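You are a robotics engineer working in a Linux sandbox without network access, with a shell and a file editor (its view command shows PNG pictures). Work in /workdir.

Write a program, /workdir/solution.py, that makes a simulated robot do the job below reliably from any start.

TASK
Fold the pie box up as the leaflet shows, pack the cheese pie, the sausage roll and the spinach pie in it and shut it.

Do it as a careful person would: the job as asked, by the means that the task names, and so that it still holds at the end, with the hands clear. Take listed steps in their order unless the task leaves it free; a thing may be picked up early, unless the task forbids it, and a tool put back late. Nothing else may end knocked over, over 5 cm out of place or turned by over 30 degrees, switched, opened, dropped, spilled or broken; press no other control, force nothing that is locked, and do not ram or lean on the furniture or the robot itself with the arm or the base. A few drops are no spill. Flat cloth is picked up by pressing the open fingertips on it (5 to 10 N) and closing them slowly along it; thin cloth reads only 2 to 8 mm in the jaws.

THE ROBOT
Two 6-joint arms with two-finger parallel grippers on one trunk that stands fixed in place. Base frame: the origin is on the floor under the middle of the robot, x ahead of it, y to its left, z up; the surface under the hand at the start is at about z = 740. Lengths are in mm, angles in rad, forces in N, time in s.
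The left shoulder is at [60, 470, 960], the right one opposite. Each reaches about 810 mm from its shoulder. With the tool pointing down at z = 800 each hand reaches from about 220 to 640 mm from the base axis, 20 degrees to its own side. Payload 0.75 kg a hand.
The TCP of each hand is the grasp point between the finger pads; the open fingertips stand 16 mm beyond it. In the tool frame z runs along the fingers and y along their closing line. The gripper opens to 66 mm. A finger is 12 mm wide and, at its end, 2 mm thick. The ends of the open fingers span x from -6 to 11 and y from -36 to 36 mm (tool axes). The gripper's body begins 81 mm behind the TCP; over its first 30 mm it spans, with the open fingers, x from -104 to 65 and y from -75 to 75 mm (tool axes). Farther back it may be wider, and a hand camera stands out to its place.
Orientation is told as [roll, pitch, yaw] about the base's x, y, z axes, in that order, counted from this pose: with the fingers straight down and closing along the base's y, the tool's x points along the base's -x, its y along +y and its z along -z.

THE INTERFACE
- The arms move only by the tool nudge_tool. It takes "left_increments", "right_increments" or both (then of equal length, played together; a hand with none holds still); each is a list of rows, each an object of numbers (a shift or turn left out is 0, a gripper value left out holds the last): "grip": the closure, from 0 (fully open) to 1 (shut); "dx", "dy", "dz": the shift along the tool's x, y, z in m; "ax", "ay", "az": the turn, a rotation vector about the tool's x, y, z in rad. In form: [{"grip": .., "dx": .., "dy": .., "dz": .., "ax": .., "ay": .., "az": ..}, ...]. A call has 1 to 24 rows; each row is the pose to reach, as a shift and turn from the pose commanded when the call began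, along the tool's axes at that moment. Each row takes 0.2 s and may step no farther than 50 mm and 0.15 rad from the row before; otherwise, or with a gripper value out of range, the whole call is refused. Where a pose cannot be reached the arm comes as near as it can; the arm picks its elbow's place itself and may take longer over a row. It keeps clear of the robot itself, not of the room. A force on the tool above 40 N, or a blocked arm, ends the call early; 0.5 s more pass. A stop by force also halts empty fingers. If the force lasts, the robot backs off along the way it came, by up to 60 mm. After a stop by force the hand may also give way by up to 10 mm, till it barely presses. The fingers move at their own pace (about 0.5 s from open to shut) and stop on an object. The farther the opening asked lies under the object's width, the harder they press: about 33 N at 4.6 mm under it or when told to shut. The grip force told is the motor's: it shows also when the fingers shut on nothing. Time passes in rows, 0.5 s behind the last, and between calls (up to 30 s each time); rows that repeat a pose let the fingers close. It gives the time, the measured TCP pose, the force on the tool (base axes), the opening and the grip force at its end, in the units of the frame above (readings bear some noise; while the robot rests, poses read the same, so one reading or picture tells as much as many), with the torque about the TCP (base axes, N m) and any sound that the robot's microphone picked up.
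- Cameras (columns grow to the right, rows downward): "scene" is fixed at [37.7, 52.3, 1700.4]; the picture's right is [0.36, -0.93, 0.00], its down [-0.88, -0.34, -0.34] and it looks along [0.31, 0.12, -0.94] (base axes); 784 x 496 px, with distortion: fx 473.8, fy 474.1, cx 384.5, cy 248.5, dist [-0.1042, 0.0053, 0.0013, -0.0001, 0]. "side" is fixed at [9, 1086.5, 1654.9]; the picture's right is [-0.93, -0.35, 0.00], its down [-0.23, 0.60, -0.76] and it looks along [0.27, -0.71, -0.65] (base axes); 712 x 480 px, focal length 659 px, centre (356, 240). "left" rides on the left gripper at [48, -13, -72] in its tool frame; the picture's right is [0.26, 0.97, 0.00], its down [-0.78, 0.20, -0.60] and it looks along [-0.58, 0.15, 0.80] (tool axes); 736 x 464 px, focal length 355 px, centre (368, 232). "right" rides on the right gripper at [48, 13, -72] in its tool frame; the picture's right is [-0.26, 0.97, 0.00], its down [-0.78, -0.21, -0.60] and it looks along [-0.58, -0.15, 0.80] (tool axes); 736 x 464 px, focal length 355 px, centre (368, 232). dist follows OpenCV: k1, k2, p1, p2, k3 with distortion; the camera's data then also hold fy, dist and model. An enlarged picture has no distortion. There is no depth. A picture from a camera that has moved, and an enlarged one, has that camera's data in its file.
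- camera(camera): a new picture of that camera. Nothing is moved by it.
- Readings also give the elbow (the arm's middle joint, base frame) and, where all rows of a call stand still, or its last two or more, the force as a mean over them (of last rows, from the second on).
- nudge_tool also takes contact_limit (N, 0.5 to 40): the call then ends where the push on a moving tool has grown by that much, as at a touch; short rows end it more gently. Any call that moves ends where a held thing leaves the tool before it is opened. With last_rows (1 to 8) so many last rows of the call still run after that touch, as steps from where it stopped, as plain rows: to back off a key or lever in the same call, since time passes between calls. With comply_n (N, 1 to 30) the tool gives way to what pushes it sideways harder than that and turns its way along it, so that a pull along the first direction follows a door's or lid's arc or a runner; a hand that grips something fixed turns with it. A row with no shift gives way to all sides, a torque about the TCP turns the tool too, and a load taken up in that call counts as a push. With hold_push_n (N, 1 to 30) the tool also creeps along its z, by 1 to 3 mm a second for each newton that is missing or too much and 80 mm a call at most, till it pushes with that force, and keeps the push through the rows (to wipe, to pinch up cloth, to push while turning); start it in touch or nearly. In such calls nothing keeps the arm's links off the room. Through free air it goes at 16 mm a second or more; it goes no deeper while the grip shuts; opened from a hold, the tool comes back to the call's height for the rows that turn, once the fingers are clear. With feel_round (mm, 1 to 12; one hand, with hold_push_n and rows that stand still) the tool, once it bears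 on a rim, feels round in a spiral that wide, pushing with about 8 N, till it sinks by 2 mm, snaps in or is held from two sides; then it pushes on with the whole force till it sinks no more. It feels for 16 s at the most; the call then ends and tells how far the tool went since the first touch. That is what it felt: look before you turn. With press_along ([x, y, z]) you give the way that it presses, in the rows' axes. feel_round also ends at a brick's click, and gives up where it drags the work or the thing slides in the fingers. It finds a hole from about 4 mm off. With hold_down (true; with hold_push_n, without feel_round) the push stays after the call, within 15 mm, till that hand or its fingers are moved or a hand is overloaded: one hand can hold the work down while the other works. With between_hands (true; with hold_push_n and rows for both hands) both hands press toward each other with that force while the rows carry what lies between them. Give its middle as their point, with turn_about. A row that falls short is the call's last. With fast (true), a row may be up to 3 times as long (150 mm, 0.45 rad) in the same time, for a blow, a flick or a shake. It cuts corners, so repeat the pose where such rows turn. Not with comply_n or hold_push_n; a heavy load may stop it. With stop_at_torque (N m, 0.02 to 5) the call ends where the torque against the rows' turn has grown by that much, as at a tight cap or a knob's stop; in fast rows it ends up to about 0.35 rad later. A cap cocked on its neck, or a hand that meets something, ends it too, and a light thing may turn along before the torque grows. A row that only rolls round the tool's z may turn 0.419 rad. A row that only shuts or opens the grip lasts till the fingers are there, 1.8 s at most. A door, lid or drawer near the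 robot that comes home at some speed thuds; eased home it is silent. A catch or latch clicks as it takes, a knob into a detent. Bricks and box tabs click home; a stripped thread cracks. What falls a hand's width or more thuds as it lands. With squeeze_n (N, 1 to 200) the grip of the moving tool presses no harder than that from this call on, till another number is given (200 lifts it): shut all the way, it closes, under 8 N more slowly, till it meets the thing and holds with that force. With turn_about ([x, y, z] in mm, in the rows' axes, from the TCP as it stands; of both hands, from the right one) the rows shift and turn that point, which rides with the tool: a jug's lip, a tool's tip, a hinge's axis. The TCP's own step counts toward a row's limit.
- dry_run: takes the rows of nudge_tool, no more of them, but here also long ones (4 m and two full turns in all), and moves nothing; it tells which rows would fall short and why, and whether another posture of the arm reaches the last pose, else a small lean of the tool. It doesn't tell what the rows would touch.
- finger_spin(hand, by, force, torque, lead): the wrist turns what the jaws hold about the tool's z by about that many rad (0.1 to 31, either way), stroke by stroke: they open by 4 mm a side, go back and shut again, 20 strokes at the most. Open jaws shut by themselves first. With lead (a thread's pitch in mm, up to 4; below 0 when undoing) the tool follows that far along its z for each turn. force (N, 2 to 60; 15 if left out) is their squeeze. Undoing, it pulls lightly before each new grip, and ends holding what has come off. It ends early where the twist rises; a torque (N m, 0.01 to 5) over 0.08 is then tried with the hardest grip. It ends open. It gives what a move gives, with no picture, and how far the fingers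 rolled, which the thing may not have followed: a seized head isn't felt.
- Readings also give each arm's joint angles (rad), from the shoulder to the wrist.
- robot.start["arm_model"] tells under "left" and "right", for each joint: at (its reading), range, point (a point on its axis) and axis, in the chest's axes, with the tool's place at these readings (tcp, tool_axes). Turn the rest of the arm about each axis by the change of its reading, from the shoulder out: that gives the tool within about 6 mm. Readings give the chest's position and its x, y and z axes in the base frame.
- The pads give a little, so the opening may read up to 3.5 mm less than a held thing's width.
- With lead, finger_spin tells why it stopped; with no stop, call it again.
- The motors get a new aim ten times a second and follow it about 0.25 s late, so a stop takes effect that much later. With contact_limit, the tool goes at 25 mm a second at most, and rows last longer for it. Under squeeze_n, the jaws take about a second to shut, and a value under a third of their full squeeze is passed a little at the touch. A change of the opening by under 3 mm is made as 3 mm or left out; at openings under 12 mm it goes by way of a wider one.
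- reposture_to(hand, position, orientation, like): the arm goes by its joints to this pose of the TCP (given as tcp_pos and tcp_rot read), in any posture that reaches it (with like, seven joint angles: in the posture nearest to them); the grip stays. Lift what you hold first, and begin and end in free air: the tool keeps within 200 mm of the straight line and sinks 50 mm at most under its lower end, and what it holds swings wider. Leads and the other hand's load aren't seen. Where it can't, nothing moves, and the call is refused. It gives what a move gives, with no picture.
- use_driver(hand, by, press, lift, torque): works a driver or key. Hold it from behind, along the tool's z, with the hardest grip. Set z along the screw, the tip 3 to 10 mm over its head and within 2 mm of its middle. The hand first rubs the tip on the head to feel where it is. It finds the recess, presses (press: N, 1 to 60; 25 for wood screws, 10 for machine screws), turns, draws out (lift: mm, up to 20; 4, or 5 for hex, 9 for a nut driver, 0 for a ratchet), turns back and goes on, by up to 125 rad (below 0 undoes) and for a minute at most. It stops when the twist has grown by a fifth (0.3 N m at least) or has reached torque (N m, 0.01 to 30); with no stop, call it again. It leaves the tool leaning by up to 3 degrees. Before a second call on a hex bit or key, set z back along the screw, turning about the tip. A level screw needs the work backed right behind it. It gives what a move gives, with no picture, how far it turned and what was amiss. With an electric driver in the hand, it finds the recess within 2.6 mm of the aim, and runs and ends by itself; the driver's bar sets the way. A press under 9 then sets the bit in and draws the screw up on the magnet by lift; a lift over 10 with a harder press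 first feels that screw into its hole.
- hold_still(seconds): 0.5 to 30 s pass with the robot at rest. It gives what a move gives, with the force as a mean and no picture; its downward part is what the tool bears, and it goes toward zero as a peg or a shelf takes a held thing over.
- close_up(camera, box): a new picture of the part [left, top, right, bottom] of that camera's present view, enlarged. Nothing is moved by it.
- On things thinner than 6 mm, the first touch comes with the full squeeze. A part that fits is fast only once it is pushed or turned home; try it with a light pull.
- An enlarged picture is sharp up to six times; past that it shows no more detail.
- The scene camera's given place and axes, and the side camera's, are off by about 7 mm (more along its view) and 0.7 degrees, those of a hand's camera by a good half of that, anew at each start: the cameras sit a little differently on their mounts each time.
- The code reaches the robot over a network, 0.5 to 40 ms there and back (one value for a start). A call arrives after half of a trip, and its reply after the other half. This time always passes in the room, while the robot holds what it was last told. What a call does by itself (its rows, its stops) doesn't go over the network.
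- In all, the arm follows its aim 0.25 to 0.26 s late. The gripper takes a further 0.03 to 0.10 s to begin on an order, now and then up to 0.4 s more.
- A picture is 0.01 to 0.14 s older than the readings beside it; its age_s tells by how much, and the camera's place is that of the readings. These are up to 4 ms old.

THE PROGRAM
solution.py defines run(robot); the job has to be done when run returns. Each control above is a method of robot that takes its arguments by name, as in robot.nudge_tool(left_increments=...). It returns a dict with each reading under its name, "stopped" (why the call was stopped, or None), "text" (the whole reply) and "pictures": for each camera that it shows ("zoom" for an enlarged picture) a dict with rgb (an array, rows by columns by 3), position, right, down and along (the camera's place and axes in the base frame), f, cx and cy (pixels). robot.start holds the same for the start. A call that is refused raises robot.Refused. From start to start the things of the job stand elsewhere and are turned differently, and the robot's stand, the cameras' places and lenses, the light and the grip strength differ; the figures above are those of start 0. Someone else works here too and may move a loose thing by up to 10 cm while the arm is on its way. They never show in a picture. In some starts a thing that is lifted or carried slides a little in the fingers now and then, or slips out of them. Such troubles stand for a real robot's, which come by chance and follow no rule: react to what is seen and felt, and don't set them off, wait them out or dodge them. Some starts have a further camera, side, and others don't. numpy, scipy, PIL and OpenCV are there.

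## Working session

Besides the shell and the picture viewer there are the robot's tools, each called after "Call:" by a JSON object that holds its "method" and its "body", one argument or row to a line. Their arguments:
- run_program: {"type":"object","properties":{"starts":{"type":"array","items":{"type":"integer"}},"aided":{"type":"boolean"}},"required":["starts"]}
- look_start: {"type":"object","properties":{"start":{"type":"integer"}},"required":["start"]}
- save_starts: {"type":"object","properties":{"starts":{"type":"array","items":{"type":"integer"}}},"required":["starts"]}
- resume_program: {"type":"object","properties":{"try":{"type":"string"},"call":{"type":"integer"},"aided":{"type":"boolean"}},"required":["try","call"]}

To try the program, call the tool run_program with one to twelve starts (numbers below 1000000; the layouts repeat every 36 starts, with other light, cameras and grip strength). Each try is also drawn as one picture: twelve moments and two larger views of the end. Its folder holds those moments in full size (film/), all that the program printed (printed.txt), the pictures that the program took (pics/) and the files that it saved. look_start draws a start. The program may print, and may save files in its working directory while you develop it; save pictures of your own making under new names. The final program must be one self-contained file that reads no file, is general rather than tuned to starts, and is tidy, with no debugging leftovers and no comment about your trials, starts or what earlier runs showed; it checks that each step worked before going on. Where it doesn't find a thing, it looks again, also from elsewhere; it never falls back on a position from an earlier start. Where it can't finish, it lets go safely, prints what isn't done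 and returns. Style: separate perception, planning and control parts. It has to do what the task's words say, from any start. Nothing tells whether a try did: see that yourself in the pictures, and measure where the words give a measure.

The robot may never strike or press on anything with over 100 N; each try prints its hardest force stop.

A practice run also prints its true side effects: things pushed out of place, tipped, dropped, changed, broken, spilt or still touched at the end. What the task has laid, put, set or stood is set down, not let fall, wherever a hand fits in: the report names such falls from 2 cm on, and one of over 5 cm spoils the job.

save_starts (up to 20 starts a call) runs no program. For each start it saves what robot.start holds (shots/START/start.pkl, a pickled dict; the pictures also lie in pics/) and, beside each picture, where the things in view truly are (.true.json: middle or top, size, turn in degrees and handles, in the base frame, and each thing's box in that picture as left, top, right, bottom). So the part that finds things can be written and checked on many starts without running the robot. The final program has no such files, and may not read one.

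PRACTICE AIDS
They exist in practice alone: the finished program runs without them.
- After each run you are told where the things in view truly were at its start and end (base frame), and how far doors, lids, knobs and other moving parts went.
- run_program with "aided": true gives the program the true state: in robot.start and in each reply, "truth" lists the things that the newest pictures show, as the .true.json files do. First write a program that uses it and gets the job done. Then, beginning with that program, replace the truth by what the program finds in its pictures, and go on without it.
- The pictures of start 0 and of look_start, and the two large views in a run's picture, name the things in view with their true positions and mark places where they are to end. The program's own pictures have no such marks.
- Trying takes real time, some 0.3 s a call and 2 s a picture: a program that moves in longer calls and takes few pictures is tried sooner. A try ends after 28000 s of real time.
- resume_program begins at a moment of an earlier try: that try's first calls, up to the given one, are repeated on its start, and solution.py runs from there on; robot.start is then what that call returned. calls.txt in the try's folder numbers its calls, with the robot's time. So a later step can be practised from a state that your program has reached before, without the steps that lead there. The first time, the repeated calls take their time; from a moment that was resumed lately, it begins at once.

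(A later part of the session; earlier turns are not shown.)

```bash
cd /workdir && cat src/i_plan.py src/d_space.py
```

```text
def tray_solid(inset=0):
    x, y = TRAY_SIZE / 2 - inset
    return block(-x, x, -y, y, 0, 9)


TRAY = tray_solid()
LEAFLET = frustum((0, 200, -600, 600, 0), (300 * np.tan(LEAFLET_LEAN), 200, -600, 600, 300), 40)
BEYOND = block(200, 800, -500, -165, 0, 185, 60)


class World:
    """What is known of the things on the table. Packed pastries have their poses in the frame of the box."""

    def __init__(self):
        self.box = self.leaflet = self.tray = self.near_edge = self.table_end = None
        self.pastries, self.packed = {}, {}

    def room(self, berth):
        """How far a pastry and the fingers stay from those that are packed, and from where the lid's flaps come down."""
        rim = berth.pose(berth.kind.points)[:, :2]
        fingers = berth.pose(np.outer((-1, 0, 1), (0, berth.kind.width / 2 + 5, 0)))[:, :2]
        gaps = [79 - np.abs(rim[:, 0]).max(), 56 + rim[:, 1].min(), 3 * (57 - rim[:, 1].max())]
        for name, pose in self.packed.items():
            other = cv2.convexHull(np.float32(pose(PASTRIES[name].points)[:, :2]))
            gaps += [-cv2.pointPolygonTest(other, tuple(point), True) for point in (*rim[24:48], *fingers)]
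        return min(gaps)

    def overlap(self):
        """Whether the tray lies on the flat blank."""
        if self.tray is None or self.box.angles["back"] > 10:
            return False
        return (np.abs(self.tray.inverse()(self.box.pose(RIM))[:, :2]) < TRAY_SIZE / 2).all(1).any()

    def things(self, without=None):
        poses = {"leaflet": self.leaflet, "tray": self.tray, "table's end": self.table_end, **self.pastries}
        solids = {"leaflet": LEAFLET, "tray": TRAY, "table's end": BEYOND}
        solids.update((name, kind.solid) for name, kind in PASTRIES.items())
        return {name: solids[name].placed(pose) for name, pose in poses.items() if pose is not None and name != without}


class Station:
    """What a step asks of the box's place: the strokes to be made there, the shapes that the box takes on the way,
    how it is lifted, and the place (x, y, yaw in degrees) at which the arms are most at ease."""

    def __init__(self, preferred, strokes, shapes, lift=Pose()):
        self.preferred, self.strokes, self.lift = vec(*preferred), list(strokes), lift
        self.shapes = [bulk(angles) for angles in shapes]


def bulk(angles):
    return {name: PANELS[name].solid.placed(frame) for name, frame in own_frames(angles).items()}


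def between(start, goal, stride):
    """Poses of the box from start to goal, no point of it moving much farther than the stride."""
    shift, angle = start.gap(goal)
    count = 1 + int(max(shift, 250 * angle) / stride)
    return [start.toward(goal, (i + 1) / count) for i in range(count)]


def along_way(poses, stride):
    return [pose for a, b in zip(poses, poses[1:]) for pose in between(a, b, stride)]


class Planner:
    """Chooses where the box is worked on, how it gets there, and how pastries are taken."""

    OFFSETS = sorted(product(range(-72, 97, 12), range(-96, 157, 12), range(-24, 25, 4)),
                     key=lambda o: o[0] ** 2 + 0.5 * o[1] ** 2 + 12 * o[2] ** 2)

    def __init__(self, arms, world):
        self.arms, self.world, self.chosen = arms, world, {}

    def spaces(self, margin, box=None, without=None):
        """The room around each arm. The table is let down by the margin, since strokes end close to it."""
        things = {**self.world.things(without), "table": ROOM["table"].placed(Pose(-margin * UP))}
        return {hand: Space(arm, things, box) for hand, arm in self.arms.items()}

    def postures(self, stroke, frame, space, margin, touch=("table",)):
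        """The postures for a stroke's keys, or None. With a margin they are also well within the joints' range."""
        arm, result = space.arm, []
        slack = 0.02 if margin > 5 else 0.06
        for tool, _ in stroke.keys:
            pose = frame @ tool
            q = arm.solve(pose, result[-1], slack=slack) if result else arm.posture(pose, slack=slack, over=stroke.over)
            if q is None or arm.ease(q) < margin - 5:
                return None
            result.append(q)
        clear = all(space.gap(q, width, touch) >= margin for q, (_, width) in zip(result, stroke.keys))
        return result if clear else None

    def obstacles(self, margin=14):
        """What the box has to keep clear of. Where there is hardly any room, it may graze the tray's rim."""
        things = self.world.things()
        if margin < 3 and "tray" in things:
            things["tray"] = tray_solid(14).placed(self.world.tray)
        return Solids({"deck": ROOM["deck"], **things})

    def leeway(self, shape, pose, obstacles):
        """How far a box of that shape stays from the things around it and from slipping over the table's edge."""
        gaps = Solids({name: solid.placed(pose) for name, solid in shape.items()}).gaps(obstacles).min(0)
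        gaps[obstacles.names.index("leaflet")] += 4
        return min(gaps.min(), pose(PANELS["floor"].corners)[:, 0].min() - self.world.near_edge + 35)

    def suits(self, station, flat, margin, spaces=None, obstacles=None):
        pose, spaces, obstacles = flat @ station.lift, spaces or self.spaces(margin), obstacles or self.obstacles(margin)
        if any(self.leeway(shape, pose, obstacles) < margin for shape in station.shapes):
            return False
        for stroke in station.strokes:
            if self.postures(stroke, pose, spaces[stroke.hand], margin) is None:
                station.strokes.sort(key=lambda other: other is not stroke)
                return False
        return True

    def place(self, station):
        """The place nearest to the preferred one that suits the step."""
        key = tuple(station.preferred)
        flat, margin = self.chosen.get(key, (None, 0))
        if flat and self.suits(station, flat, min(margin, 7)):
            return flat
        for margin in (14, 7, 2):
            spaces, obstacles = self.spaces(margin), self.obstacles(margin)
            for x, y, yaw in station.preferred + self.OFFSETS:
                flat = on_table(x, y, rad(yaw))
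                if self.suits(station, flat, margin, spaces, obstacles):
                    self.chosen[key] = flat, margin
                    return flat
        raise Trouble("there is no room for the box")

    def way(self, start, goal, lift=Pose()):
        """Poses by which the box can slide from start to goal without meeting anything."""
        shape, obstacles = bulk(self.world.box.angles), self.obstacles()
        needed = min([8] + [self.leeway(shape, end @ lift, obstacles) - 1.5 for end in (start, goal)])
        middle = start.toward(goal, 0.5)
        shifts = sorted(product(range(-60, 61, 20), range(-40, 121, 20)), key=norm)
        turns = [middle.R, start.R, goal.R]
        for vias in [[]] + [[Pose(middle.p + (*shift, 0), R)] for shift in shifts for R in turns]:
            poses = [start] + vias + [goal]
            if all(self.leeway(shape, pose @ lift, obstacles) >= needed for pose in along_way(poses, 12)):
                return poses
        raise Trouble("there is no way for the box")

    def pad(self, hand, way):
        """A fingertip's poses on a flat panel, for sliding the blank along as much of a way as can be.

        Both hands are rolled alike, since they are told one direction to press in.
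        """
        box, s = self.world.box, SIDES[hand]
        space = self.spaces(8, box)[hand]
        spots = [(195, 0, "inner"), (115, -88, "front ear"), (115, 88, "back ear"), (208, 38, "inner"),
                 (208, -38, "inner"), (120, 0, "outer"), (30, 0, None)]
        attitudes = ((-105, 30), (-115, 39), (-70, 30), (-40, 20)) if s > 0 else ((40, 30), (90, 25), (0, 25), (0, 5))
        frames, best = box.frames(), []
        for (u, v, part), (lean, tilt) in product(spots, attitudes):
            spot = vec(s * u, v, 1)
            if frames[hand + " " + part if part else "floor"](spot)[2] > TABLE + 4:
                continue
            poses = [tool_pose(pose(spot) + 2 * UP, lean, tilt, 180) for pose in way]
            postures = [space.arm.posture(poses[0] + 27 * UP)]
            if postures[0] is None or space.gap(postures[0], 0, ("table",)) < 12:
                continue
            free = self.spaces(8)[hand]
            for pose in poses:
                q = space.arm.solve(pose, postures[-1])
                if q is None or space.arm.ease(q) < 8 or free.gap(q, 0, ("table",)) < 8:
                    break
                postures.append(q)
            best = max(best, poses[:len(postures) - 1], key=len)
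            if len(best) == len(way):
                break
        return best

    def straight_way(self, goal):
        """The way for one fingertip, which cannot turn the blank: into the clear, and as near to a goal as can be."""
        pose, shape, obstacles = self.world.box.pose, bulk(self.world.box.angles), self.obstacles()
        ends = [pose + (x, y, 0) for x, y in product(range(-60, 61, 10), range(0 if self.world.overlap() else -60, 91, 10))]
        ends.sort(key=lambda end: 0.1 * norm(end.p - goal.p) - min(self.leeway(shape, end, obstacles), 18))
        needed = min(8, self.leeway(shape, pose, obstacles) - 1.5)
        return [pose] + next(way for way in (between(pose, end, 8) for end in ends)
                             if all(self.leeway(shape, step, obstacles) >= needed for step in way))

    def tray_hold(self, hand):
        """The stroke that sets the shut fingers in a corner of the tray, as far from the blank as can be."""
        tray, space = self.world.tray, self.spaces(0)[hand]
        spots = [tray((x, y, 0)) for x, y in product((-48, 48), (-114, -44, 44, 114))]
        for spot in sorted(spots, key=lambda spot: -norm(spot - self.world.box.pose.p)):
            for spin in range(0, 360, 45):
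                stroke = Stroke(hand, lambda z: (tool_pose(spot + z * UP, 0, 0, spin), 0), [45, 3], stride=12)
                postures = self.postures(stroke, Pose(), space, 4, ("table", "tray"))
                if postures and abs(postures[-1][5]) < 2:
                    return stroke
        raise Trouble("the tray cannot be held")

    def berth(self, hand, name):
        """The place nearest to the pastry's own at which it has room; where there is none, on top of the others."""
        own, space = vec(*BERTHS[name]), self.spaces(0)[hand]
        shifts = product(range(-84, 85, 4), range(-52, 53, 4))
        options = [(Berth(name, *(own + shift)), norm(shift)) for shift in shifts if all(np.abs(own + shift) < (54, 40))]
        scores = [min(self.world.room(berth), 8) - 0.04 * distance for berth, distance in options]
        for i in np.argsort(scores)[:-9:-1]:
            if scores[i] > -9 and self.postures(placing(hand, options[i][0]), self.world.box.pose, space, -3):
                return options[i][0]
        return Berth(name, 0, 0, 22)

    def grasp(self, hand, name, berth):
        """The stroke that takes a pastry, and the frame that it is made in.

        The tool leans as it will at the berth, so that the pastry comes down level, or more where it has to reach far.
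        """
        pose, options = self.world.pastries[name], []
        on_tray = self.world.tray is not None and all(np.abs(self.world.tray.inverse()(pose.p)[:2]) < TRAY_SIZE / 2)
        space = self.spaces(10, self.world.box, name)[hand]
        for more, sideways in sorted(product(range(0, 29, 7), (0, -12, 12)), key=lambda pair: pair[0] + 2 * abs(pair[1])):
            stroke = picking(hand, 11 if on_tray else 8, berth.lean - 3 + more, sideways)
            awkward = 0.15 * (more + 2 * abs(sideways))
            if options and min(option[0] for option in options) < awkward - 4:
                break
            for yaw in rad(range(0, 360, 15) if berth.kind.round else (90, 270)):
                frame = pose @ Pose(R=turn((0, 0, yaw)))
                postures = self.postures(stroke, frame, space, -3, ("table", "tray"))
                if postures:
                    ease = min(min(space.arm.ease(q) for q in postures), 30)
                    gap = min(space.gap(postures[-1], OPEN, ("table", "tray")), 12)
                    options.append((abs(postures[-1][5]) + awkward - 0.1 * ease - 0.3 * gap, stroke, frame))
        if not options:
            raise Trouble("the %s is out of reach" % name)
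        return min(options, key=lambda option: option[0])[1:]

    def viewpoint(self, hand, point, azimuth, elevation):
        """A posture from which a hand's camera sees a point, past the fingers and from about that direction; or None."""
        arm, space = self.arms[hand], self.spaces(0, self.world.box)[hand]
        changes = sorted(product((0, -15, 15, -30, 30), (0, 10, 20), (0, -30, 30)), key=lambda c: norm(vec(*c) * (1, 1, 0.5)))
        for (aside, higher, farther), spin in product(changes, (-90, 90)):
            R = tool_pose(point, azimuth + aside, 90 - elevation - higher - 15 * np.sign(spin), spin).R
            q = arm.posture(Pose(point - R @ ((220 + farther) * PAST_FINGERS + LENS), R))
            if q is not None and arm.ease(q) > 15 and space.gap(q, OPEN) > 30:
                return q
        return None

    def viewpoints(self, hand):
        """Postures from which a hand's camera sees the blank, with the wrist turned in many ways."""
        arm, middle = self.arms[hand], self.world.box.pose((0, 50, 0))
        inward, space = unit((arm.shoulder - middle) * (1, 1, 0)), self.spaces(0)[hand]
        for spin, aside, tilt in ((-190, 35, 25), (-140, -40, 35), (-90, 0, 5), (-60, 45, 35), (0, -30, 20), (50, 10, 35)):
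            R = tool_pose(middle, deg(np.arctan2(inward[1], inward[0])) + aside, tilt, spin).R
            sight = R @ vec(-0.35, 0, 0.93)
            for back in range(0, 320, 20):
                q = arm.posture(Pose(middle + 230 * sight / sight[2] + back * inward - R @ LENS, R))
                if q is not None and arm.ease(q) > 20 and space.gap(q, OPEN) > 45:
                    yield q
                    break


def wall_station(wall, angles):
    """The back wall is raised near the robot and creased farther out, where the front wall is done next."""
    strokes = [wall_raising(wall, angles)] + ([] if ear_is_up(wall, angles) else [pinning(wall), prying(wall)])
    if wall == "back":
        return Station((345, 185, -96), strokes, [angles])
    return Station((415, 195, -104), strokes + [wall_creasing(name) for name in WALLS], [angles, {**angles, "back": 152}])


def holding(side):
    """How the box is held while a side is folded."""
    return front_grip() if side == "right" else side_grip("right")


def ear_station(side, angles):
    strokes = [back_ear_folding(side, angles), front_ear_folding(side), holding(side)]
    if side == "right":
        return Station((385, 150, -102), strokes, [angles], tipped(side, 18))
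    return Station((392, 148, -85), strokes, [angles])


def raising_station(side, angles):
    preferred, tip = ((370, 140, -92), 15) if side == "right" else ((392, 148, -85), 13)
    return Station(preferred, [side_raising(side), holding(side)], [angles], tipped(side, tip))


def rolling_station(side, angles):
    strokes = [side_rolling(side, angles), holding(side)]
    if side == "right":
        return Station((368, 155, -83), strokes + [back_squaring(angles), side_grip("right")], [angles])
    return Station((405, 150, -72), strokes, [angles])


def turning_grip():
    """The left hand's hold on its own side wall, high enough to miss what lies in the box."""
    return side_grip("left", 16, 45)


def packing_station(angles):
    strokes = [placing("right", Berth(name, *place)) for name, place in BERTHS.items()]
    return Station((335, 95, -3), strokes + [turning_grip()], [angles])


def lid_station(angles):
    folded = {**angles, "lid": 0, "tuck": 62}
    strokes = [wing_folding(side, folded) for side in SIDES] + [lid_grip(folded), tuck_folding(folded), tuck_grip("left", folded)]
    return Station((385, 150, -86), strokes + [shutting(folded), turning_grip()], [angles])


OPEN = 66.0
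LENS = vec(48, 0, -72)
PAST_FINGERS = unit((-0.27, 0, 0.96))
OTHER = {"left": "right", "right": "left"}
ROOM = {"table": block(170, 900, -900, 900, 700, TABLE, 3000), "deck": block(-400, 184, -800, 800, 760, 838, 25)}
FOREARM = block(-32, 32, -32, 32, -20, 320, 40)


@lru_cache(None)
def gripper_parts(width):
    """The parts of the gripper in its tool frame."""
    parts = {}
    for name, s in (("plus", 1), ("minus", -1)):
        def cut(x0, x1, y0, y1, back):
            return (x0, x1, *sorted((s * (width / 2 + y0), s * (width / 2 + y1))), TIP[2] - back)

        parts[name + " finger"] = frustum(cut(-24, 21, 4.5, 28, 53), cut(-4.5, 8.5, 0, 2, 0), 12)
        parts[name + " knuckle"] = frustum(cut(-36, 27, 0, 32, 92), cut(-24, 21, 0, 28, 53))
    for name, (x0, x1, y, near, far) in {"rail": (-40, 26, 75, 92, 118), "camera": (26, 62, 25, 84, 112),
                                         "housing": (-117, -30, 23, 108, 158), "wrist": (-32, 32, 32, 118, 230)}.items():
        parts[name] = block(x0, x1, -y, y, TIP[2] - far, TIP[2] - near, 25)
    return parts


def arm_parts(arm, q, width):
    pose = arm.pose(q)
    parts = {name: part.placed(pose) for name, part in gripper_parts(round(width)).items()}
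    joints = arm.chain(q)[2]
    wrist = pose.p - WRIST * pose.R[:, 2]
    z = unit(joints[3] - wrist)
    x = unit(np.cross(z, UP))
    parts["forearm"] = FOREARM.placed(Pose(wrist, np.stack([x, np.cross(z, x), z], 1)))
    return parts


def tool_pose(point, lean, tilt, spin, tip=TIP):
    """The pose that puts a fingertip at the point, the tool's top tilted toward the azimuth lean (all in degrees).

    With no spin, the finger on the tool's +y side is the lower one.
    """
    outward = vec(np.cos(rad(lean)), np.sin(rad(lean)), 0)
    z = -outward * np.sin(rad(tilt)) - UP * np.cos(rad(tilt))
    y = outward * np.cos(rad(tilt)) - UP * np.sin(rad(tilt))
    R = np.stack([np.cross(y, z), y, z], 1) @ turn((0, 0, rad(spin)))
    return Pose(point - R @ tip, R)


class Space:
    """What stands around one arm, to tell how clear of it a posture is."""

    def __init__(self, arm, things, box=None):
        self.arm = arm
        solids = {**ROOM, **things}
        for name, frame in (box.frames() if box else {}).items():
            if frame(PANELS[name].corners)[:, 2].max() > TABLE + 5:
                solids[name] = PANELS[name].solid.placed(frame)
        self.solids = Solids(solids)

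    def nearest(self, q, width, touch=()):
        """The least gap with its part and thing. The fingers may meet what is named in touch."""
        parts = Solids(arm_parts(self.arm, q, width))
        gaps = parts.gaps(self.solids)
        for j, name in enumerate(self.solids.names):
            if name in touch:
                gaps[[part.endswith("finger") for part in parts.names], j] = 99
            elif name.startswith("other"):
                gaps[:, j] -= 10
        i, j = np.unravel_index(gaps.argmin(), gaps.shape)
        return float(gaps[i, j]), parts.names[i], self.solids.names[j]

    def gap(self, q, width, touch=()):
        return self.nearest(q, width, touch)[0]

    def stride(self, a, b):
        """Roughly how far any part of the hand goes from one posture to the other."""
        return norm((b - a) * (550, 550, 400, 170, 230, 120))

    def route(self, start, goal, width, margin=25):
        """Postures to swing through from start to goal, or None."""
        ends = [(q, min(self.gap(q, width) - 2, margin)) for q in (start, goal)]
        least = min([margin] + [gap + 10 for _, gap in ends])
        nodes, known = [start, goal], {}

        def clear(a, b):
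            count = 1 + int(self.stride(a, b) / 18)
            for i in sorted(range(1, count), key=lambda i: -(i & -i)):
                q = a + (b - a) * i / count
                if self.gap(q, width) < min([margin] + [gap + 0.15 * self.stride(q, end) for end, gap in ends]):
                    return False
            return True

        for batch in self.waypoints(start, goal):
            nodes += [q for q in batch if q is not None and self.gap(q, width) > least]
            cost = np.array([[self.stride(a, b) + 60 for b in nodes] for a in nodes])
            while True:
                for (i, j), free in known.items():
                    cost[i, j] = cost[j, i] = cost[i, j] * free
                lengths, before = dijkstra(cost, indices=0, return_predecessors=True)
                if not np.isfinite(lengths[1]):
                    break
                path = [1]
                while path[0] != 0:
                    path.insert(0, before[path[0]])
                for i, j in zip(path, path[1:]):
                    if (i, j) not in known:
                        known[i, j] = known[j, i] = clear(nodes[i], nodes[j])
                    if not known[i, j]:
                        break
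                else:
                    return [nodes[i] for i in path[1:]]
        return None

    def waypoints(self, start, goal):
        """Ever more postures that a route may go by."""
        arm = self.arm
        yield []
        batch = [arm.home if start[4] > 0 else arm.gate(True)]
        for q in (start, goal):
            pose = arm.pose(q)
            back, inward = -pose.R[:, 2], unit((arm.shoulder - pose.p) * (1, 1, 0))
            for shift in (50 * back, 110 * back, 60 * UP, 130 * UP, 200 * UP + 50 * inward, 290 * UP + 110 * inward,
                          110 * back + 110 * UP, 200 * back + 30 * UP, 130 * UP + 150 * arm.side * vec(0, 1, 0)):
                batch.append(arm.solve(pose + shift, q, slack=0.5))
        yield batch
        chance = np.random.default_rng(0)
        for spread in (0.12, 0.25):
            steps = chance.normal(0, spread, (2, 15, 6)) * (1, 1, 1, 1.5, 1.5, 2) - vec(0, spread, 0, 0, 0, 0)
            yield [np.clip(q + step, *arm.comfort(q)) for q, some in zip((start, goal), steps) for step in some]
```

```bash
cd /workdir && cat runs/076_start43/log.txt | cut -c1-600 | head -12; cat src/c_arm.py; cat dev/state.py
```

```text
== find the things  #0 t0 cpu1 box(301,275,-129)  
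    #1 t3 l[-152 -85 278] w66 F[-2 3 1] r[544 476 279] w66 F[-3 2 1] box(301,275,-129)  tray[408 -107 744]/88 
    #9 t17 l[97 -153 176] w66 F[1 2 1] box(301,275,-129)  tray[408 -107 744]/88  left hand out of reach, approached as far as the arm can: row 7 (row 7: the arm would meet the robot's body; s
!! find the things: a hand could not reach its place send<go<calibrate<survey
    #11 t19 l[97 -153 177] w66 F[1 1 -0] box(301,275,-129)  tray[408 -107 744]/88  left hand out of reach, approached as far as the arm can: row 1 (row 1: the arm would meet the robot's body; s
  cal left [0. 0. 0. 0. 0. 0.] [0. 0. 0.] [0. 0. 0.]
  cal right [0. 0. 0. 0. 0. 0.] [0. 0. 0.] [0. 0. 0.]
  blank err [21.6 -5.8 -0. ] [-0.  -0.  -0.2] leaflet [592.2 208.  740. ] tray [ 383. -117.  740.] ['cheese pie', 'spinach pie', 'sausage roll']
== find the things  #13 t22 cpu3 box(301,275,-129)  
    #21 t36 l[98 -154 175] w66 F[1 2 1] box(301,275,-129)  tray[408 -107 744]/88  left hand out of reach, approached as far as the arm can: row 7 (row 7: the arm would meet the robot's body; s
!! find the things: a hand could not reach its place send<go<calibrate<survey
    #23 t38 l[96 -153 176] w66 F[-0 1 -1] box(301,275,-129)  tray[408 -107 744]/88  left hand out of reach, approached as far as the arm can: row 1 (row 1: the arm would meet the robot's body; s

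JOINTS = [0, 1, 3, 4, 5, 6]
WRIST = 200.0
TIP = vec(2, 0, 16)
COMPLIANCE = 0.001 / vec(76, 265, 227, 57, 100, 12)
SAG = vec(0, -2.2, -3.2, -0.6, -1, 0), vec(0, 32, 37.5, 90, 42, 103)
FRICTION = vec(3.3, 1.8, 6.8, 2.4, 2.9, 5), vec(0, 15.5, 0, 0, 0, 0)


def bounded_step(J, error, allowed):
    """The damped least-squares step; where allowed is 1 or -1, a joint is at a limit and may go only that way."""
    best = np.inf, None
    for free in product(*[(1, 0) if way else (1,) for way in allowed]):
        moving = J * free
        step = np.linalg.solve(moving.T @ moving + 0.3 * np.eye(6), moving.T @ error)
        if np.all(step * allowed >= 0):
            if all(free):
                return step
            best = min(best, (norm(J @ step - error), step), key=lambda pair: pair[0])
    return best[1]


class Arm:
    """Kinematics of one arm. Joint angles are readings, poses are where the tool truly is."""

    def __init__(self, name, start):
        model = start["arm_model"][name]
        chest = Pose(start["chest position"], nearest_rotation(np.array(start["chest axes"]).T))
        self.name = name
        self.zero = np.array(model["at"])[JOINTS]
        self.limits = np.array(model["range"])[JOINTS]
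        self.points = chest(np.array(model["point"])[JOINTS])
        self.axes = np.array([chest.R @ unit(a) for a in np.array(model["axis"])[JOINTS]])
        self.tool = chest @ Pose(model["tcp"], nearest_rotation(np.array(model["tool_axes"]).T))
        self.shoulder = self.points[1]
        self.side = np.sign(self.shoulder[1])
        self.offsets = np.zeros(6)
        self.stand = Pose()
        self.mount = Pose()
        self.q = self.zero.copy()
        self.home = self.posture(Pose((330, self.side * 450, 1030), FINGERS_DOWN))

    def gate(self, over):
        """The posture, high up, from which the wrist is turned over or back."""
        return np.r_[self.home[:3], -1.2 * self.side, -0.3 if over else 0.3, 0.6 * self.side]

    def chain(self, q):
        """The nominal tool pose with the joints' axes and points."""
        R, t = np.eye(3), np.zeros(3)
        axes, points = np.empty((6, 3)), np.empty((6, 3))
        for i in range(6):
            axes[i], points[i] = R @ self.axes[i], R @ self.points[i] + t
            R = R @ turn(self.axes[i] * (q[i] - self.zero[i]))
            t = points[i] - R @ self.points[i]
        return Pose(t, R) @ self.tool, axes, points

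    def nominal(self, q):
        return self.chain(q)[0]

    def pose(self, q=None):
        return self.stand @ self.nominal((self.q if q is None else q) + self.offsets)

    def refined(self, q, place):
        """The coarse joint readings made to agree with the finer reading of the tool's place."""
        pose, axes, points = self.chain(q)
        J = np.cross(axes, pose.p - points).T
        return q + J.T @ np.linalg.solve(J @ J.T + 3000 * np.eye(3), place - pose.p)

    def loaded(self, q, force, tip=TIP):
        """The posture to aim at so that the tip, held back at q, pushes with that force."""
        pose, axes, points = self.chain(q)
        return q + COMPLIANCE * (np.cross(axes, pose(tip) - points) @ force)

    def lag(self, q, way):
        """How far the joints come to rest from their command, by weight and by friction against the way they went."""
        pose, axes, points = self.chain(q)
        lever = np.zeros(6)
        for place, weight, joints in ((points[2], 0.3, 2), (points[4], 0.3, 3), (pose((-15, 0, -110)), 1.0, 6)):
            lever[:joints] -= weight * np.cross(axes, place - points)[:joints, 2] / 1000
        return (SAG[0] + SAG[1] * lever - way * (FRICTION[0] + FRICTION[1] * np.abs(lever))) / 1000

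    def comfort(self, q):
        """The joints' limits, less stretched postures and those near which the wrist would turn over."""
        low, high = self.limits.T + vec(0.06, -0.06)[:, None]
        low[2] = 0.55
        if q[4] > 0:
            low[3], high[3], low[4] = -2.3, 2.3, 0.25
        else:
            high[4] = -0.25
        return low, high

    def ease(self, q):
        """About how far the hand can still go, in mm, before a joint meets one of those limits."""
        low, high = self.comfort(q)
        return float(np.min(np.minimum(q - low, high - q) * (500, 500, 250, 150, 200, 150)))

    def solve(self, pose, seed, tip=TIP, slack=0.01):
        """Joint readings that bring the tip to its place in the pose, or None.

        Joint limits and stretched or singular postures are kept off; for that the tool may turn by slack.
        """
        goal = self.stand.inverse() @ pose
        low, high = self.comfort(seed) + self.offsets
        place, q = goal(tip), np.clip(seed + self.offsets, low, high)
        for _ in range(40):
            now, axes, points = self.chain(q)
            error = np.r_[place - now(tip), 20 * turn_vector(goal.R @ now.R.T)]
            J = np.vstack([np.cross(axes, now(tip) - points).T, 20 * axes.T])
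            step = bounded_step(J, error, 1.0 * (q <= low) - (q >= high))
            if np.abs(step).max() < 2e-4:
                break
            q = np.clip(q + step * min(1.0, 0.4 / np.abs(step).max()), low, high)
        return q - self.offsets if norm(error[:3]) < 1.5 and norm(error[3:]) < 20 * slack else None

    def posture(self, pose, tip=TIP, slack=0.01, over=False):
        """The same without a posture to start from; with over, the wrist is turned over."""
        wrist = pose.p - WRIST * pose.R[:, 2] - self.shoulder
        if norm(wrist) > 600 + 200 * slack:
            return None
        q = vec(np.arctan2(wrist[1], wrist[0]) * self.axes[0, 2], 0.3, 1.5, 0, 1.2, 0)
        if over:
            q[3:5] = -2.2 * self.side, -1.2
        now = self.nominal(q)
        tilted = turn(np.cross(now.R[:, 2], pose.R[:, 2])) @ now.R
        roll = turn_vector(tilted.T @ pose.R)[2] * np.sign(self.axes[5] @ self.tool.R[:, 2])
        for guess in [roll] + [roll - np.sign(roll) * 2 * np.pi] * int(abs(roll) > 2):
            q[5] = guess
            found = self.solve(pose, q, tip, slack)
            if found is not None:
                return found
        return None
# offline job from a recorded state: j=job_at('73:3',32)
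import sys
exec(open('/workdir/dev/fake2.py').read().split("if __name__")[0])
_h=open('/workdir/dev/hook.py').read(); exec(_h[_h.index('def unpack_state'):_h.index('def run(robot)')])
def job_at(spec,n):
    r,s=spec.split(':'); d='/workdir/runs/%03d_start%s'%(int(r),s); S=pickle.load(open(d+'/rec.pkl','rb'))['states']
    j=J(Fake(pickle.load(open('/workdir/shots/%d/start.pkl'%(int(s)%36%20),'rb')))); h=j.hands
    w,j.holds,tabs,j.surveyed,j.eyes.scene,_,_,_,_,cal=unpack_state(pickle.loads(S[n])); j.world.__dict__.update(vars(w)); j.tabs.update(tabs); j.o=[]
    for k,a in h.arms.items(): a.offsets,a.mount,a.stand=cal[k]
    return j
```

```bash
cd /workdir && V=1 ./lg 76:48 | grep -n -A28 "== pack the sausage" | cut -c1-260 | head -80
```

```text
223:== pack the sausage roll  #418 t714 cpu48 box(345,76,-3) FW=89 BW=89 ch[-35 -15 12]/-89/0
224-    #419 pk w66 F[4 1 1] in tool [-100 179 283] z15 yaw-169 tilt0 [7 -526 278] ch[-35 -15 12]/-89/0
225-    #421 pk w66 F[-4 -2 1] in tool [-3 16 73] z15 yaw-169 tilt0 [96 -340 72] ch[-35 -15 12]/-89/0
226-  spot #422 sa [-2 -16] -1
227-    #423 pk w66 F[1 1 1] in tool [-10 32 33] z15 yaw-169 tilt0 [96 -339 32] ch[-35 -15 12]/-89/0
228-    #424 pk w65 F[-3 -2 12] in tool [-10 31 23] z12 yaw-169 tilt0 [98 -336 19] ch[-35 -15 12]/-89/0
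229-    #425 pk w65 F[-1 -2 12] in tool [-10 32 22] z11 yaw-169 tilt0 [98 -337 17] ch[-35 -15 12]/-89/0
230-    #426 pk w20 F[-0 0 10] in tool [-10 10 22] z11 yaw-169 tilt0 [97 -333 17] ch[-35 -15 12]/-89/0
231-    #427 pk w0 F[0 1 -3] in tool [-13 12 104] z13 yaw-169 tilt0 [94 -336 101] ch[-35 -15 12]/-89/0
232-!! pack the sausage roll: it is not in the jaws as it should be feel<pick_up<pack
233-    #428 pk w26 F[2 1 -2] in tool [-11 12 107] z13 yaw-169 tilt0 [96 -335 104] ch[-35 -15 12]/-89/0
234-    #429 pk w26 F[-0 -1 -3] in tool [-13 14 155] z13 yaw-169 tilt0 [95 -337 152] ch[-35 -15 12]/-89/0
235-    #430 pk w26 F[3 1 1] in tool [-112 192 283] z13 yaw-169 tilt0 [7 -526 277] ch[-35 -15 12]/-89/0
236-  look #431 v1 ag0.98/279 0.2s d[5 -3 0] r[-0 -0 -0] 
237:== pack the sausage roll  #431 t737 cpu49 box(345,76,-3) FW=89 BW=89 ch[-35 -15 12]/-89/0
238-    #433 pk w66 F[-4 -2 1] in tool [1 5 75] z13 yaw-169 tilt0 [107 -326 72] ch[-35 -15 12]/-89/0
239-  spot #434 sa [2 -1] +3
240-    #435 pk w66 F[1 1 2] in tool [4 2 35] z13 yaw-169 tilt0 [108 -322 32] ch[-35 -15 12]/-89/0
241-    #436 pk w66 F[2 0 1] in tool [3 2 14] z13 yaw-169 tilt0 [108 -322 11] ch[-35 -15 12]/-89/0
242-    #437 pk w66 F[1 0 2] in tool [3 2 14] z13 yaw-169 tilt0 [108 -322 11] ch[-35 -15 12]/-89/0
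243-    #438 pk w28 F[-1 -1 1] in tool [2 3 11] z13 yaw-167 tilt0 [106 -323 8] ch[-35 -15 12]/-89/0
244-    #439 pk w28 F[-0 0 -3] in tool [2 4 12] z104 yaw-167 tilt0 [108 -324 100] ch[-35 -15 12]/-89/0
245-    #440 pk w28 F[-4 -4 2] in tool [5 -0 13] z107 yaw177 tilt31 [27 -9 105] ch[-35 -15 12]/-89/0 sa[25 -11 107]/0/31
246-  look #442 v2 ag0.88/272 0.3s d[6 -3 0] r[0 -0 -0] 
247-    #443 pk w28 F[-5 -8 0] in tool [6 0 14] z42 yaw177 tilt31 [37 28 40] ch[-35 -15 12]/-89/0 sa[33 27 42]/0/31
248-    #444 pk w28 F[-4 -7 1] in tool [6 1 14] z21 yaw177 tilt31 [38 31 19] ch[-35 -15 12]/-89/0 sa[34 31 21]/0/31
249-    #445 pk w37 F[-5 -6 2] in tool [7 -2 26] z11 yaw176 tilt0 [39 33 21] ch[-35 -15 12]/-89/0 sa[34 37 11]/-1/0
250-    #446 pk w37 F[-4 -7 2] in tool [6 -2 25] z11 yaw176 tilt0 [38 34 20] ch[-35 -15 12]/-89/0 sa[34 37 11]/-1/0
251-    #447 pk w37 F[5 7 -1] in tool [-8 -10 119] z11 yaw176 tilt0 [30 -8 105] ch[-35 -15 12]/-89/0 sa[34 37 11]/-1/0
252-    #448 pk w66 F[4 5 -1] in tool [2 29 164] z11 yaw176 tilt0 [4 -64 120] ch[-35 -15 12]/-89/0 sa[34 37 11]/-1/0
253-  look #450 v2 ag0.98/407 0.3s d[5 -2 0] r[0 0 -0] 
254-  spot #451 ch [-0 3] -1 sa [2 2] +5
255-  packed ch[-35 -15 12]/-89/0 sa[34 37 11]/-1/0
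256-== pack the spinach pie  #451 t762 cpu50 box(345,76,-3) FW=89 BW=89 ch[-35 -15 12]/-89/0 sa[34 37 11]/-1/0
257-    #452 pk w66 F[4 2 1] in tool [-118 93 279] z14 yaw-169 tilt0 [8 -526 276] ch[-35 -15 12]/-89/0 sa[34 37 11]/-1/0
258-    #454 pk w66 F[-4 -2 1] in tool [-5 5 72] z14 yaw-169 tilt0 [114 -425 70] ch[-35 -15 12]/-89/0 sa[34 37 11]/-1/0
259-  spot #455 sp [4 -4] +0
260-    #456 pk w66 F[2 1 1] in tool [3 5 34] z14 yaw-169 tilt0 [120 -423 32] ch[-35 -15 12]/-89/0 sa[34 37 11]/-1/0
261-    #457 pk w66 F[0 1 2] in tool [3 5 13] z14 yaw-169 tilt0 [119 -424 11] ch[-35 -15 12]/-89/0 sa[34 37 11]/-1/0
262-    #458 pk w66 F[1 -0 1] in tool [3 5 13] z14 yaw-169 tilt0 [119 -424 11] ch[-35 -15 12]/-89/0 sa[34 37 11]/-1/0
263-    #459 pk w44 F[2 1 3] in tool [3 4 12] z14 yaw-169 tilt0 [118 -424 10] ch[-35 -15 12]/-89/0 sa[34 37 11]/-1/0
264-    #460 pk w45 F[0 1 -4] in tool [4 4 13] z104 yaw-169 tilt0 [119 -423 101] ch[-35 -15 12]/-89/0 sa[34 37 11]/-1/0
265-    #461 pk w45 F[-5 -9 0] in tool [8 -4 13] z104 yaw83 tilt11 [33 -8 102] ch[-35 -15 12]/-89/0 sa[34 37 11]/-1/0 sp[28 -3 104]/86/11
```

```bash
cd /workdir && cat src/g_find.py | sed -n 1,135p; cat src/g2_eyes.py; ls runs/076_start48/pics | tail -32 | head -16
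```

```text
TRAY_SIZE = vec(140, 280)
LEAFLET_WIDTH = 420
LEAFLET_LEAN = rad(24)
SEARCHED = vec(170, -600), vec(720, 400)


def find_leaflet(view):
    """The middle of the leaflet's foot: the nearest long straight line across the back of the table."""
    low, high, grid = vec(530, -400), vec(820, 650), 2.0
    light = view.from_above(view.light, low, high, TABLE, grid)
    open_table = cv2.erode(np.uint8(view.from_above(view.vote, low, high, TABLE, grid) < -0.7), np.ones((5, 5)))
    along, across = (np.abs(cv2.Sobel(light, -1, *order)) / 8 for order in ((0, 1), (1, 0)))
    line = cv2.dilate(np.clip((along - 2 * across) / 0.025, 0, 1).astype(np.float32), np.ones((3, 1))) * open_table
    supports = {}
    for slope in np.tan(rad(np.arange(-12, 12.1, 0.5))):
        shear = vec(1, 0, 0, slope, 1, -slope * line.shape[1] / 2).reshape(2, 3)
        sheared = cv2.warpAffine(line, shear, line.shape[::-1], flags=cv2.INTER_LINEAR | cv2.WARP_INVERSE_MAP)
        supports[slope] = cv2.blur(sheared, (int(LEAFLET_WIDTH / grid), 1), borderType=cv2.BORDER_CONSTANT)
    slope = max(supports, key=lambda slope: np.sum(supports[slope].max(1) ** 4))
    strong = np.nonzero(supports[slope].max(1) > 0.5)[0]
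    if not len(strong):
        return None
    row, column = strong[0] + 1, supports[slope][strong[0]:strong[0] + 8].sum(0).argmax()
    return on_table(*(low + grid * vec(row + slope * (column - line.shape[1] / 2), column)), -np.arctan(slope))


def rounded(length, width, radius):
    """The outline of a rectangle with round corners."""
    angles = rad(np.arange(7.5, 360, 15))
    directions = np.c_[np.cos(angles), np.sin(angles)]
    return np.sign(directions) * (vec(length, width) / 2 - radius) + radius * directions


def best_match(layer, low, grid, inner, outer, weights, yaws):
    """The score and the pose at which a pattern, with a weight within inner and one out to outer, suits a layer best."""
    half, best = int(np.linalg.norm(outer, axis=1).max() / grid) + 1, (-np.inf, None)
    padded = cv2.copyMakeBorder(layer.astype(np.float32), *[half] * 4, cv2.BORDER_CONSTANT)
    for yaw in rad(yaws):
        pattern = np.zeros((2 * half + 1, 2 * half + 1), np.float32)
        for outline, weight in zip((outer, inner), weights[::-1]):
            corners = (outline @ turn((0, 0, yaw))[:2, :2].T)[:, ::-1] / grid + half
            cv2.fillConvexPoly(pattern, np.int32(corners * 16), weight, shift=4)
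        scores = cv2.matchTemplate(padded, pattern / np.abs(pattern).sum(), cv2.TM_CCORR)
        if scores.max() > best[0]:
            best = scores.max(), on_table(*(low + grid * np.array(np.unravel_index(scores.argmax(), scores.shape))), yaw)
    return best


def find_tray(view):
    """The tray's pose, by its dark rim."""
    grid = 3.0
    light = view.from_above(view.light, *SEARCHED, TABLE + 7, grid)
    rim = np.clip(cv2.morphologyEx(light, cv2.MORPH_BLACKHAT, np.ones((7, 7))) / 0.2, 0, 1)
    score, pose = best_match(rim, SEARCHED[0], grid, rounded(*(TRAY_SIZE - 18), 2), rounded(*(TRAY_SIZE - 2), 6), (0, 1),
                             np.arange(0, 180, 2))
    return pose if score > 0.45 else None


class Pastry:
    """A kind of pastry: its length, width and height, and the radius of its corners."""

    def __init__(self, length, width, height, radius):
        self.length, self.width, self.height, self.radius = length, width, height, radius
        self.round = length == width
        rings = [(self.outline(-inset), z) for inset, z in ((2, 4), (0, 8), (0, height - 3), (5, height + 3))]
        self.points = np.vstack([np.c_[ring, np.full(len(ring), z)] for ring, z in rings])
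        self.solid = block(-length / 2, length / 2, -width / 2, width / 2, 0, height + 4, 15)

    def outline(self, margin=0):
        return rounded(self.length + 2 * margin, self.width + 2 * margin, self.radius + margin)


PASTRIES = {"cheese pie": Pastry(64, 54, 21, 9), "spinach pie": Pastry(54, 54, 20, 27), "sausage roll": Pastry(87, 33, 22, 14)}


def crust(view, box):
    """From 1 where the view shows pastry to -1 where it doesn't; 0 where an arm or the box is in the way."""
    warmth = cv2.morphologyEx(cv2.GaussianBlur(view.baked, (0, 0), 0.6 / view.scale), cv2.MORPH_CLOSE, view.disc(6))
    eye, screens = view.pose.p, []
    for name, frame in box.frames().items():
        outside = frame.inverse()(eye)[2] < 0
        if name in ("lid", "tuck") or "wing" in name or outside and name.split()[-1] in ("front", "back", "outer"):
            screens.append(frame(PANELS[name].corners))
    level = 1.0 + 0.6 * cv2.dilate(view.mask(outlines(box)), view.disc(6))
    votes = np.clip((warmth - level) / 0.25, -1, 1) * (1 - view.hidden) * (1 - view.mask(screens))
    return np.pad(votes[4:-4, 4:-4], 4)


def find_pastries(view, world, names):
    """The poses of those named pastries that the view shows, leaving aside the ones that are packed."""
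    low, grid = SEARCHED[0], 2.5
    packed = [(world.box.pose @ pose)(PASTRIES[name].points) for name, pose in world.packed.items()]
    layer = view.from_above(crust(view, world.box) * (1 - view.mask(packed)), *SEARCHED, TABLE + 14, grid)
    x, y = low[:, None, None] + grid * np.indices(layer.shape)
    layer[world.leaflet.inverse()(np.dstack([x, y, np.full(x.shape, TABLE)]))[..., 0] > 0] = -1
    if layer.max() < 0.5:
        return {}
    rows, columns = np.nonzero(layer > 0.5)
    first = np.maximum([rows.min() - 12, columns.min() - 12], 0)
    layer, low = layer[first[0]:rows.max() + 12, first[1]:columns.max() + 12].copy(), low + grid * first
    found = {}
    while len(found) < len(names):
        matches = {name: best_match(layer, low, grid, kind.outline(), kind.outline(9), (1, -1),
                                    [0] if kind.round else np.arange(0, 180, 6))
                   for name, kind in PASTRIES.items() if name in names and name not in found}
        name = max(matches, key=lambda name: matches[name][0])
        score, pose = matches[name]
        if score < 0.45:
            break
        found[name] = pose
        corners = (pose(np.c_[PASTRIES[name].outline(2), np.zeros(24)])[:, :2] - low)[:, ::-1] / grid
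        cv2.fillConvexPoly(layer, np.int32(corners * 16), -1, shift=4)
    return found


def fit_pastries(view, box, poses):
    """The poses near the given ones at which the view shows those pastries; what it doesn't show there is left out."""
    votes = view.shrunk(crust(view, box))

    def moved(x):
        return {name: pose @ Pose((dx, dy, 0), turn((0, 0, spin / 30)))
                for (name, pose), (dx, dy, spin) in zip(poses.items(), x.reshape(-1, 3))}

    def score(x):
        return view.cover([pose(PASTRIES[name].points) for name, pose in moved(x).items()], votes) - 0.1 * x @ x

    def shown(shape):
        return view.cover([shape], votes) > 0.3 * max(view.cover([shape], np.ones_like(votes)), 1000)

    x = np.zeros(3 * len(poses))
    for step in (8, 4, 2, 1, 0.5):
        x = climb(score, x, dict.fromkeys(range(len(x)), step))
    return {name: pose for name, pose in moved(x).items() if shown(pose(PASTRIES[name].points))}


def camera_pose(picture):
    return Pose(picture["position"], nearest_rotation(np.array([picture[key] for key in ("right", "down", "along")]).T))


class Eyes:
    """Takes the pictures and finds the things in them."""

    def __init__(self, motion, world):
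        self.motion, self.arms, self.world = motion, motion.arms, world
        self.pictures = dict(motion.robot.start["pictures"])
        for name in ("scene",) + HANDS:
            if name not in self.pictures:
                self.pictures[name] = motion.robot.camera(camera=name)["pictures"][name]
        self.scene = camera_pose(self.pictures["scene"])

    def enlarged(self, camera, box=None):
        height, width = self.pictures[camera]["rgb"].shape[:2]
        reply = self.motion.robot.close_up(camera=camera, box=[int(edge) for edge in box or (0, 0, width, height)])
        return reply["pictures"]["zoom"]

    def view(self, picture, pose, focus, slack):
        return View(picture, pose, focus, slack, self.world.leaflet.p[0] + 15 if self.world.leaflet else 2000)

    def overhead(self, focus, margin=40):
        """The scene camera's view of some points."""
        picture = self.pictures["scene"]
        local = self.scene.inverse()(focus)
        pixels = local[:, :2] / local[:, 2:] * picture["f"] + (picture["cx"], picture["cy"])
        size = np.array(picture["rgb"].shape[1::-1])
        low, high = pixels.min(0), pixels.max(0)
        half = size / 2 * min(1.0, np.max((high - low + 2 * margin * picture["f"] / local[:, 2].mean()) / size))
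        middle = np.clip((low + high) / 2, half, size - half)
        return self.view(self.enlarged("scene", [*(middle - half), *(middle + half)]), self.scene, focus, 0.7)

    def lens(self, hand, picture):
        """Where a picture says that a hand's camera sits on the tool."""
        return self.arms[hand].nominal(self.arms[hand].q).inverse() @ camera_pose(picture)

    def from_hand(self, hand, focus, slack=1.5):
        arm, picture = self.arms[hand], self.enlarged(hand)
        view = self.view(picture, arm.pose() @ self.lens(hand, picture) @ arm.mount, focus, slack)
        view.lens = self.lens(hand, picture)
        return view

    def faces(self, hand, point):
        """Whether a point is near and before a hand's camera."""
        local = self.arms[hand].pose().inverse()(point) - LENS
        return norm(local) < 380 and unit(local) @ vec(-0.58, 0, 0.81) > 0.6

    def table(self):
        corners = [(x, y, TABLE) for x in (200, 720) for y in (-450, 550)]
        return self.overhead(np.array(corners, float))

    def box(self, guesses, pose_doubt, doubts, pivot):
        """The best fit of the box, starting from each guess at it."""
        focus = np.vstack(outlines(guesses[0]))
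        views = [self.overhead(focus, 25 + 1.5 * pose_doubt[0])]
        views += [self.from_hand(hand, focus) for hand in HANDS if self.faces(hand, guesses[0].pose((0, 0, 30)))]
        fits = [Fit(views, box, pose_doubt, doubts, pivot).solve() for box in guesses]
        return max(fits, key=lambda fit: fit.cover(fit.x))

    def sight_blank(self, hand, box):
        """What a hand's camera makes of the flat blank, for calibrating; None if it isn't seen well."""
        view = self.from_hand(hand, np.vstack(outlines(box)), 0)
        fit = Fit([view], box, floating(25, 5), {}).solve()
        if fit.agreement < 0.75 or fit.matched < 50:
            return None
        return self.arms[hand].q.copy(), view.lens, Sighting(fit, 0.9)
559_zoom.json
559_zoom.png
560_zoom.json
560_zoom.png
561_zoom.json
561_zoom.png
573_zoom.json
573_zoom.png
574_zoom.json
574_zoom.png
575_zoom.json
575_zoom.png
578_zoom.json
578_zoom.png
579_zoom.json
579_zoom.png
```

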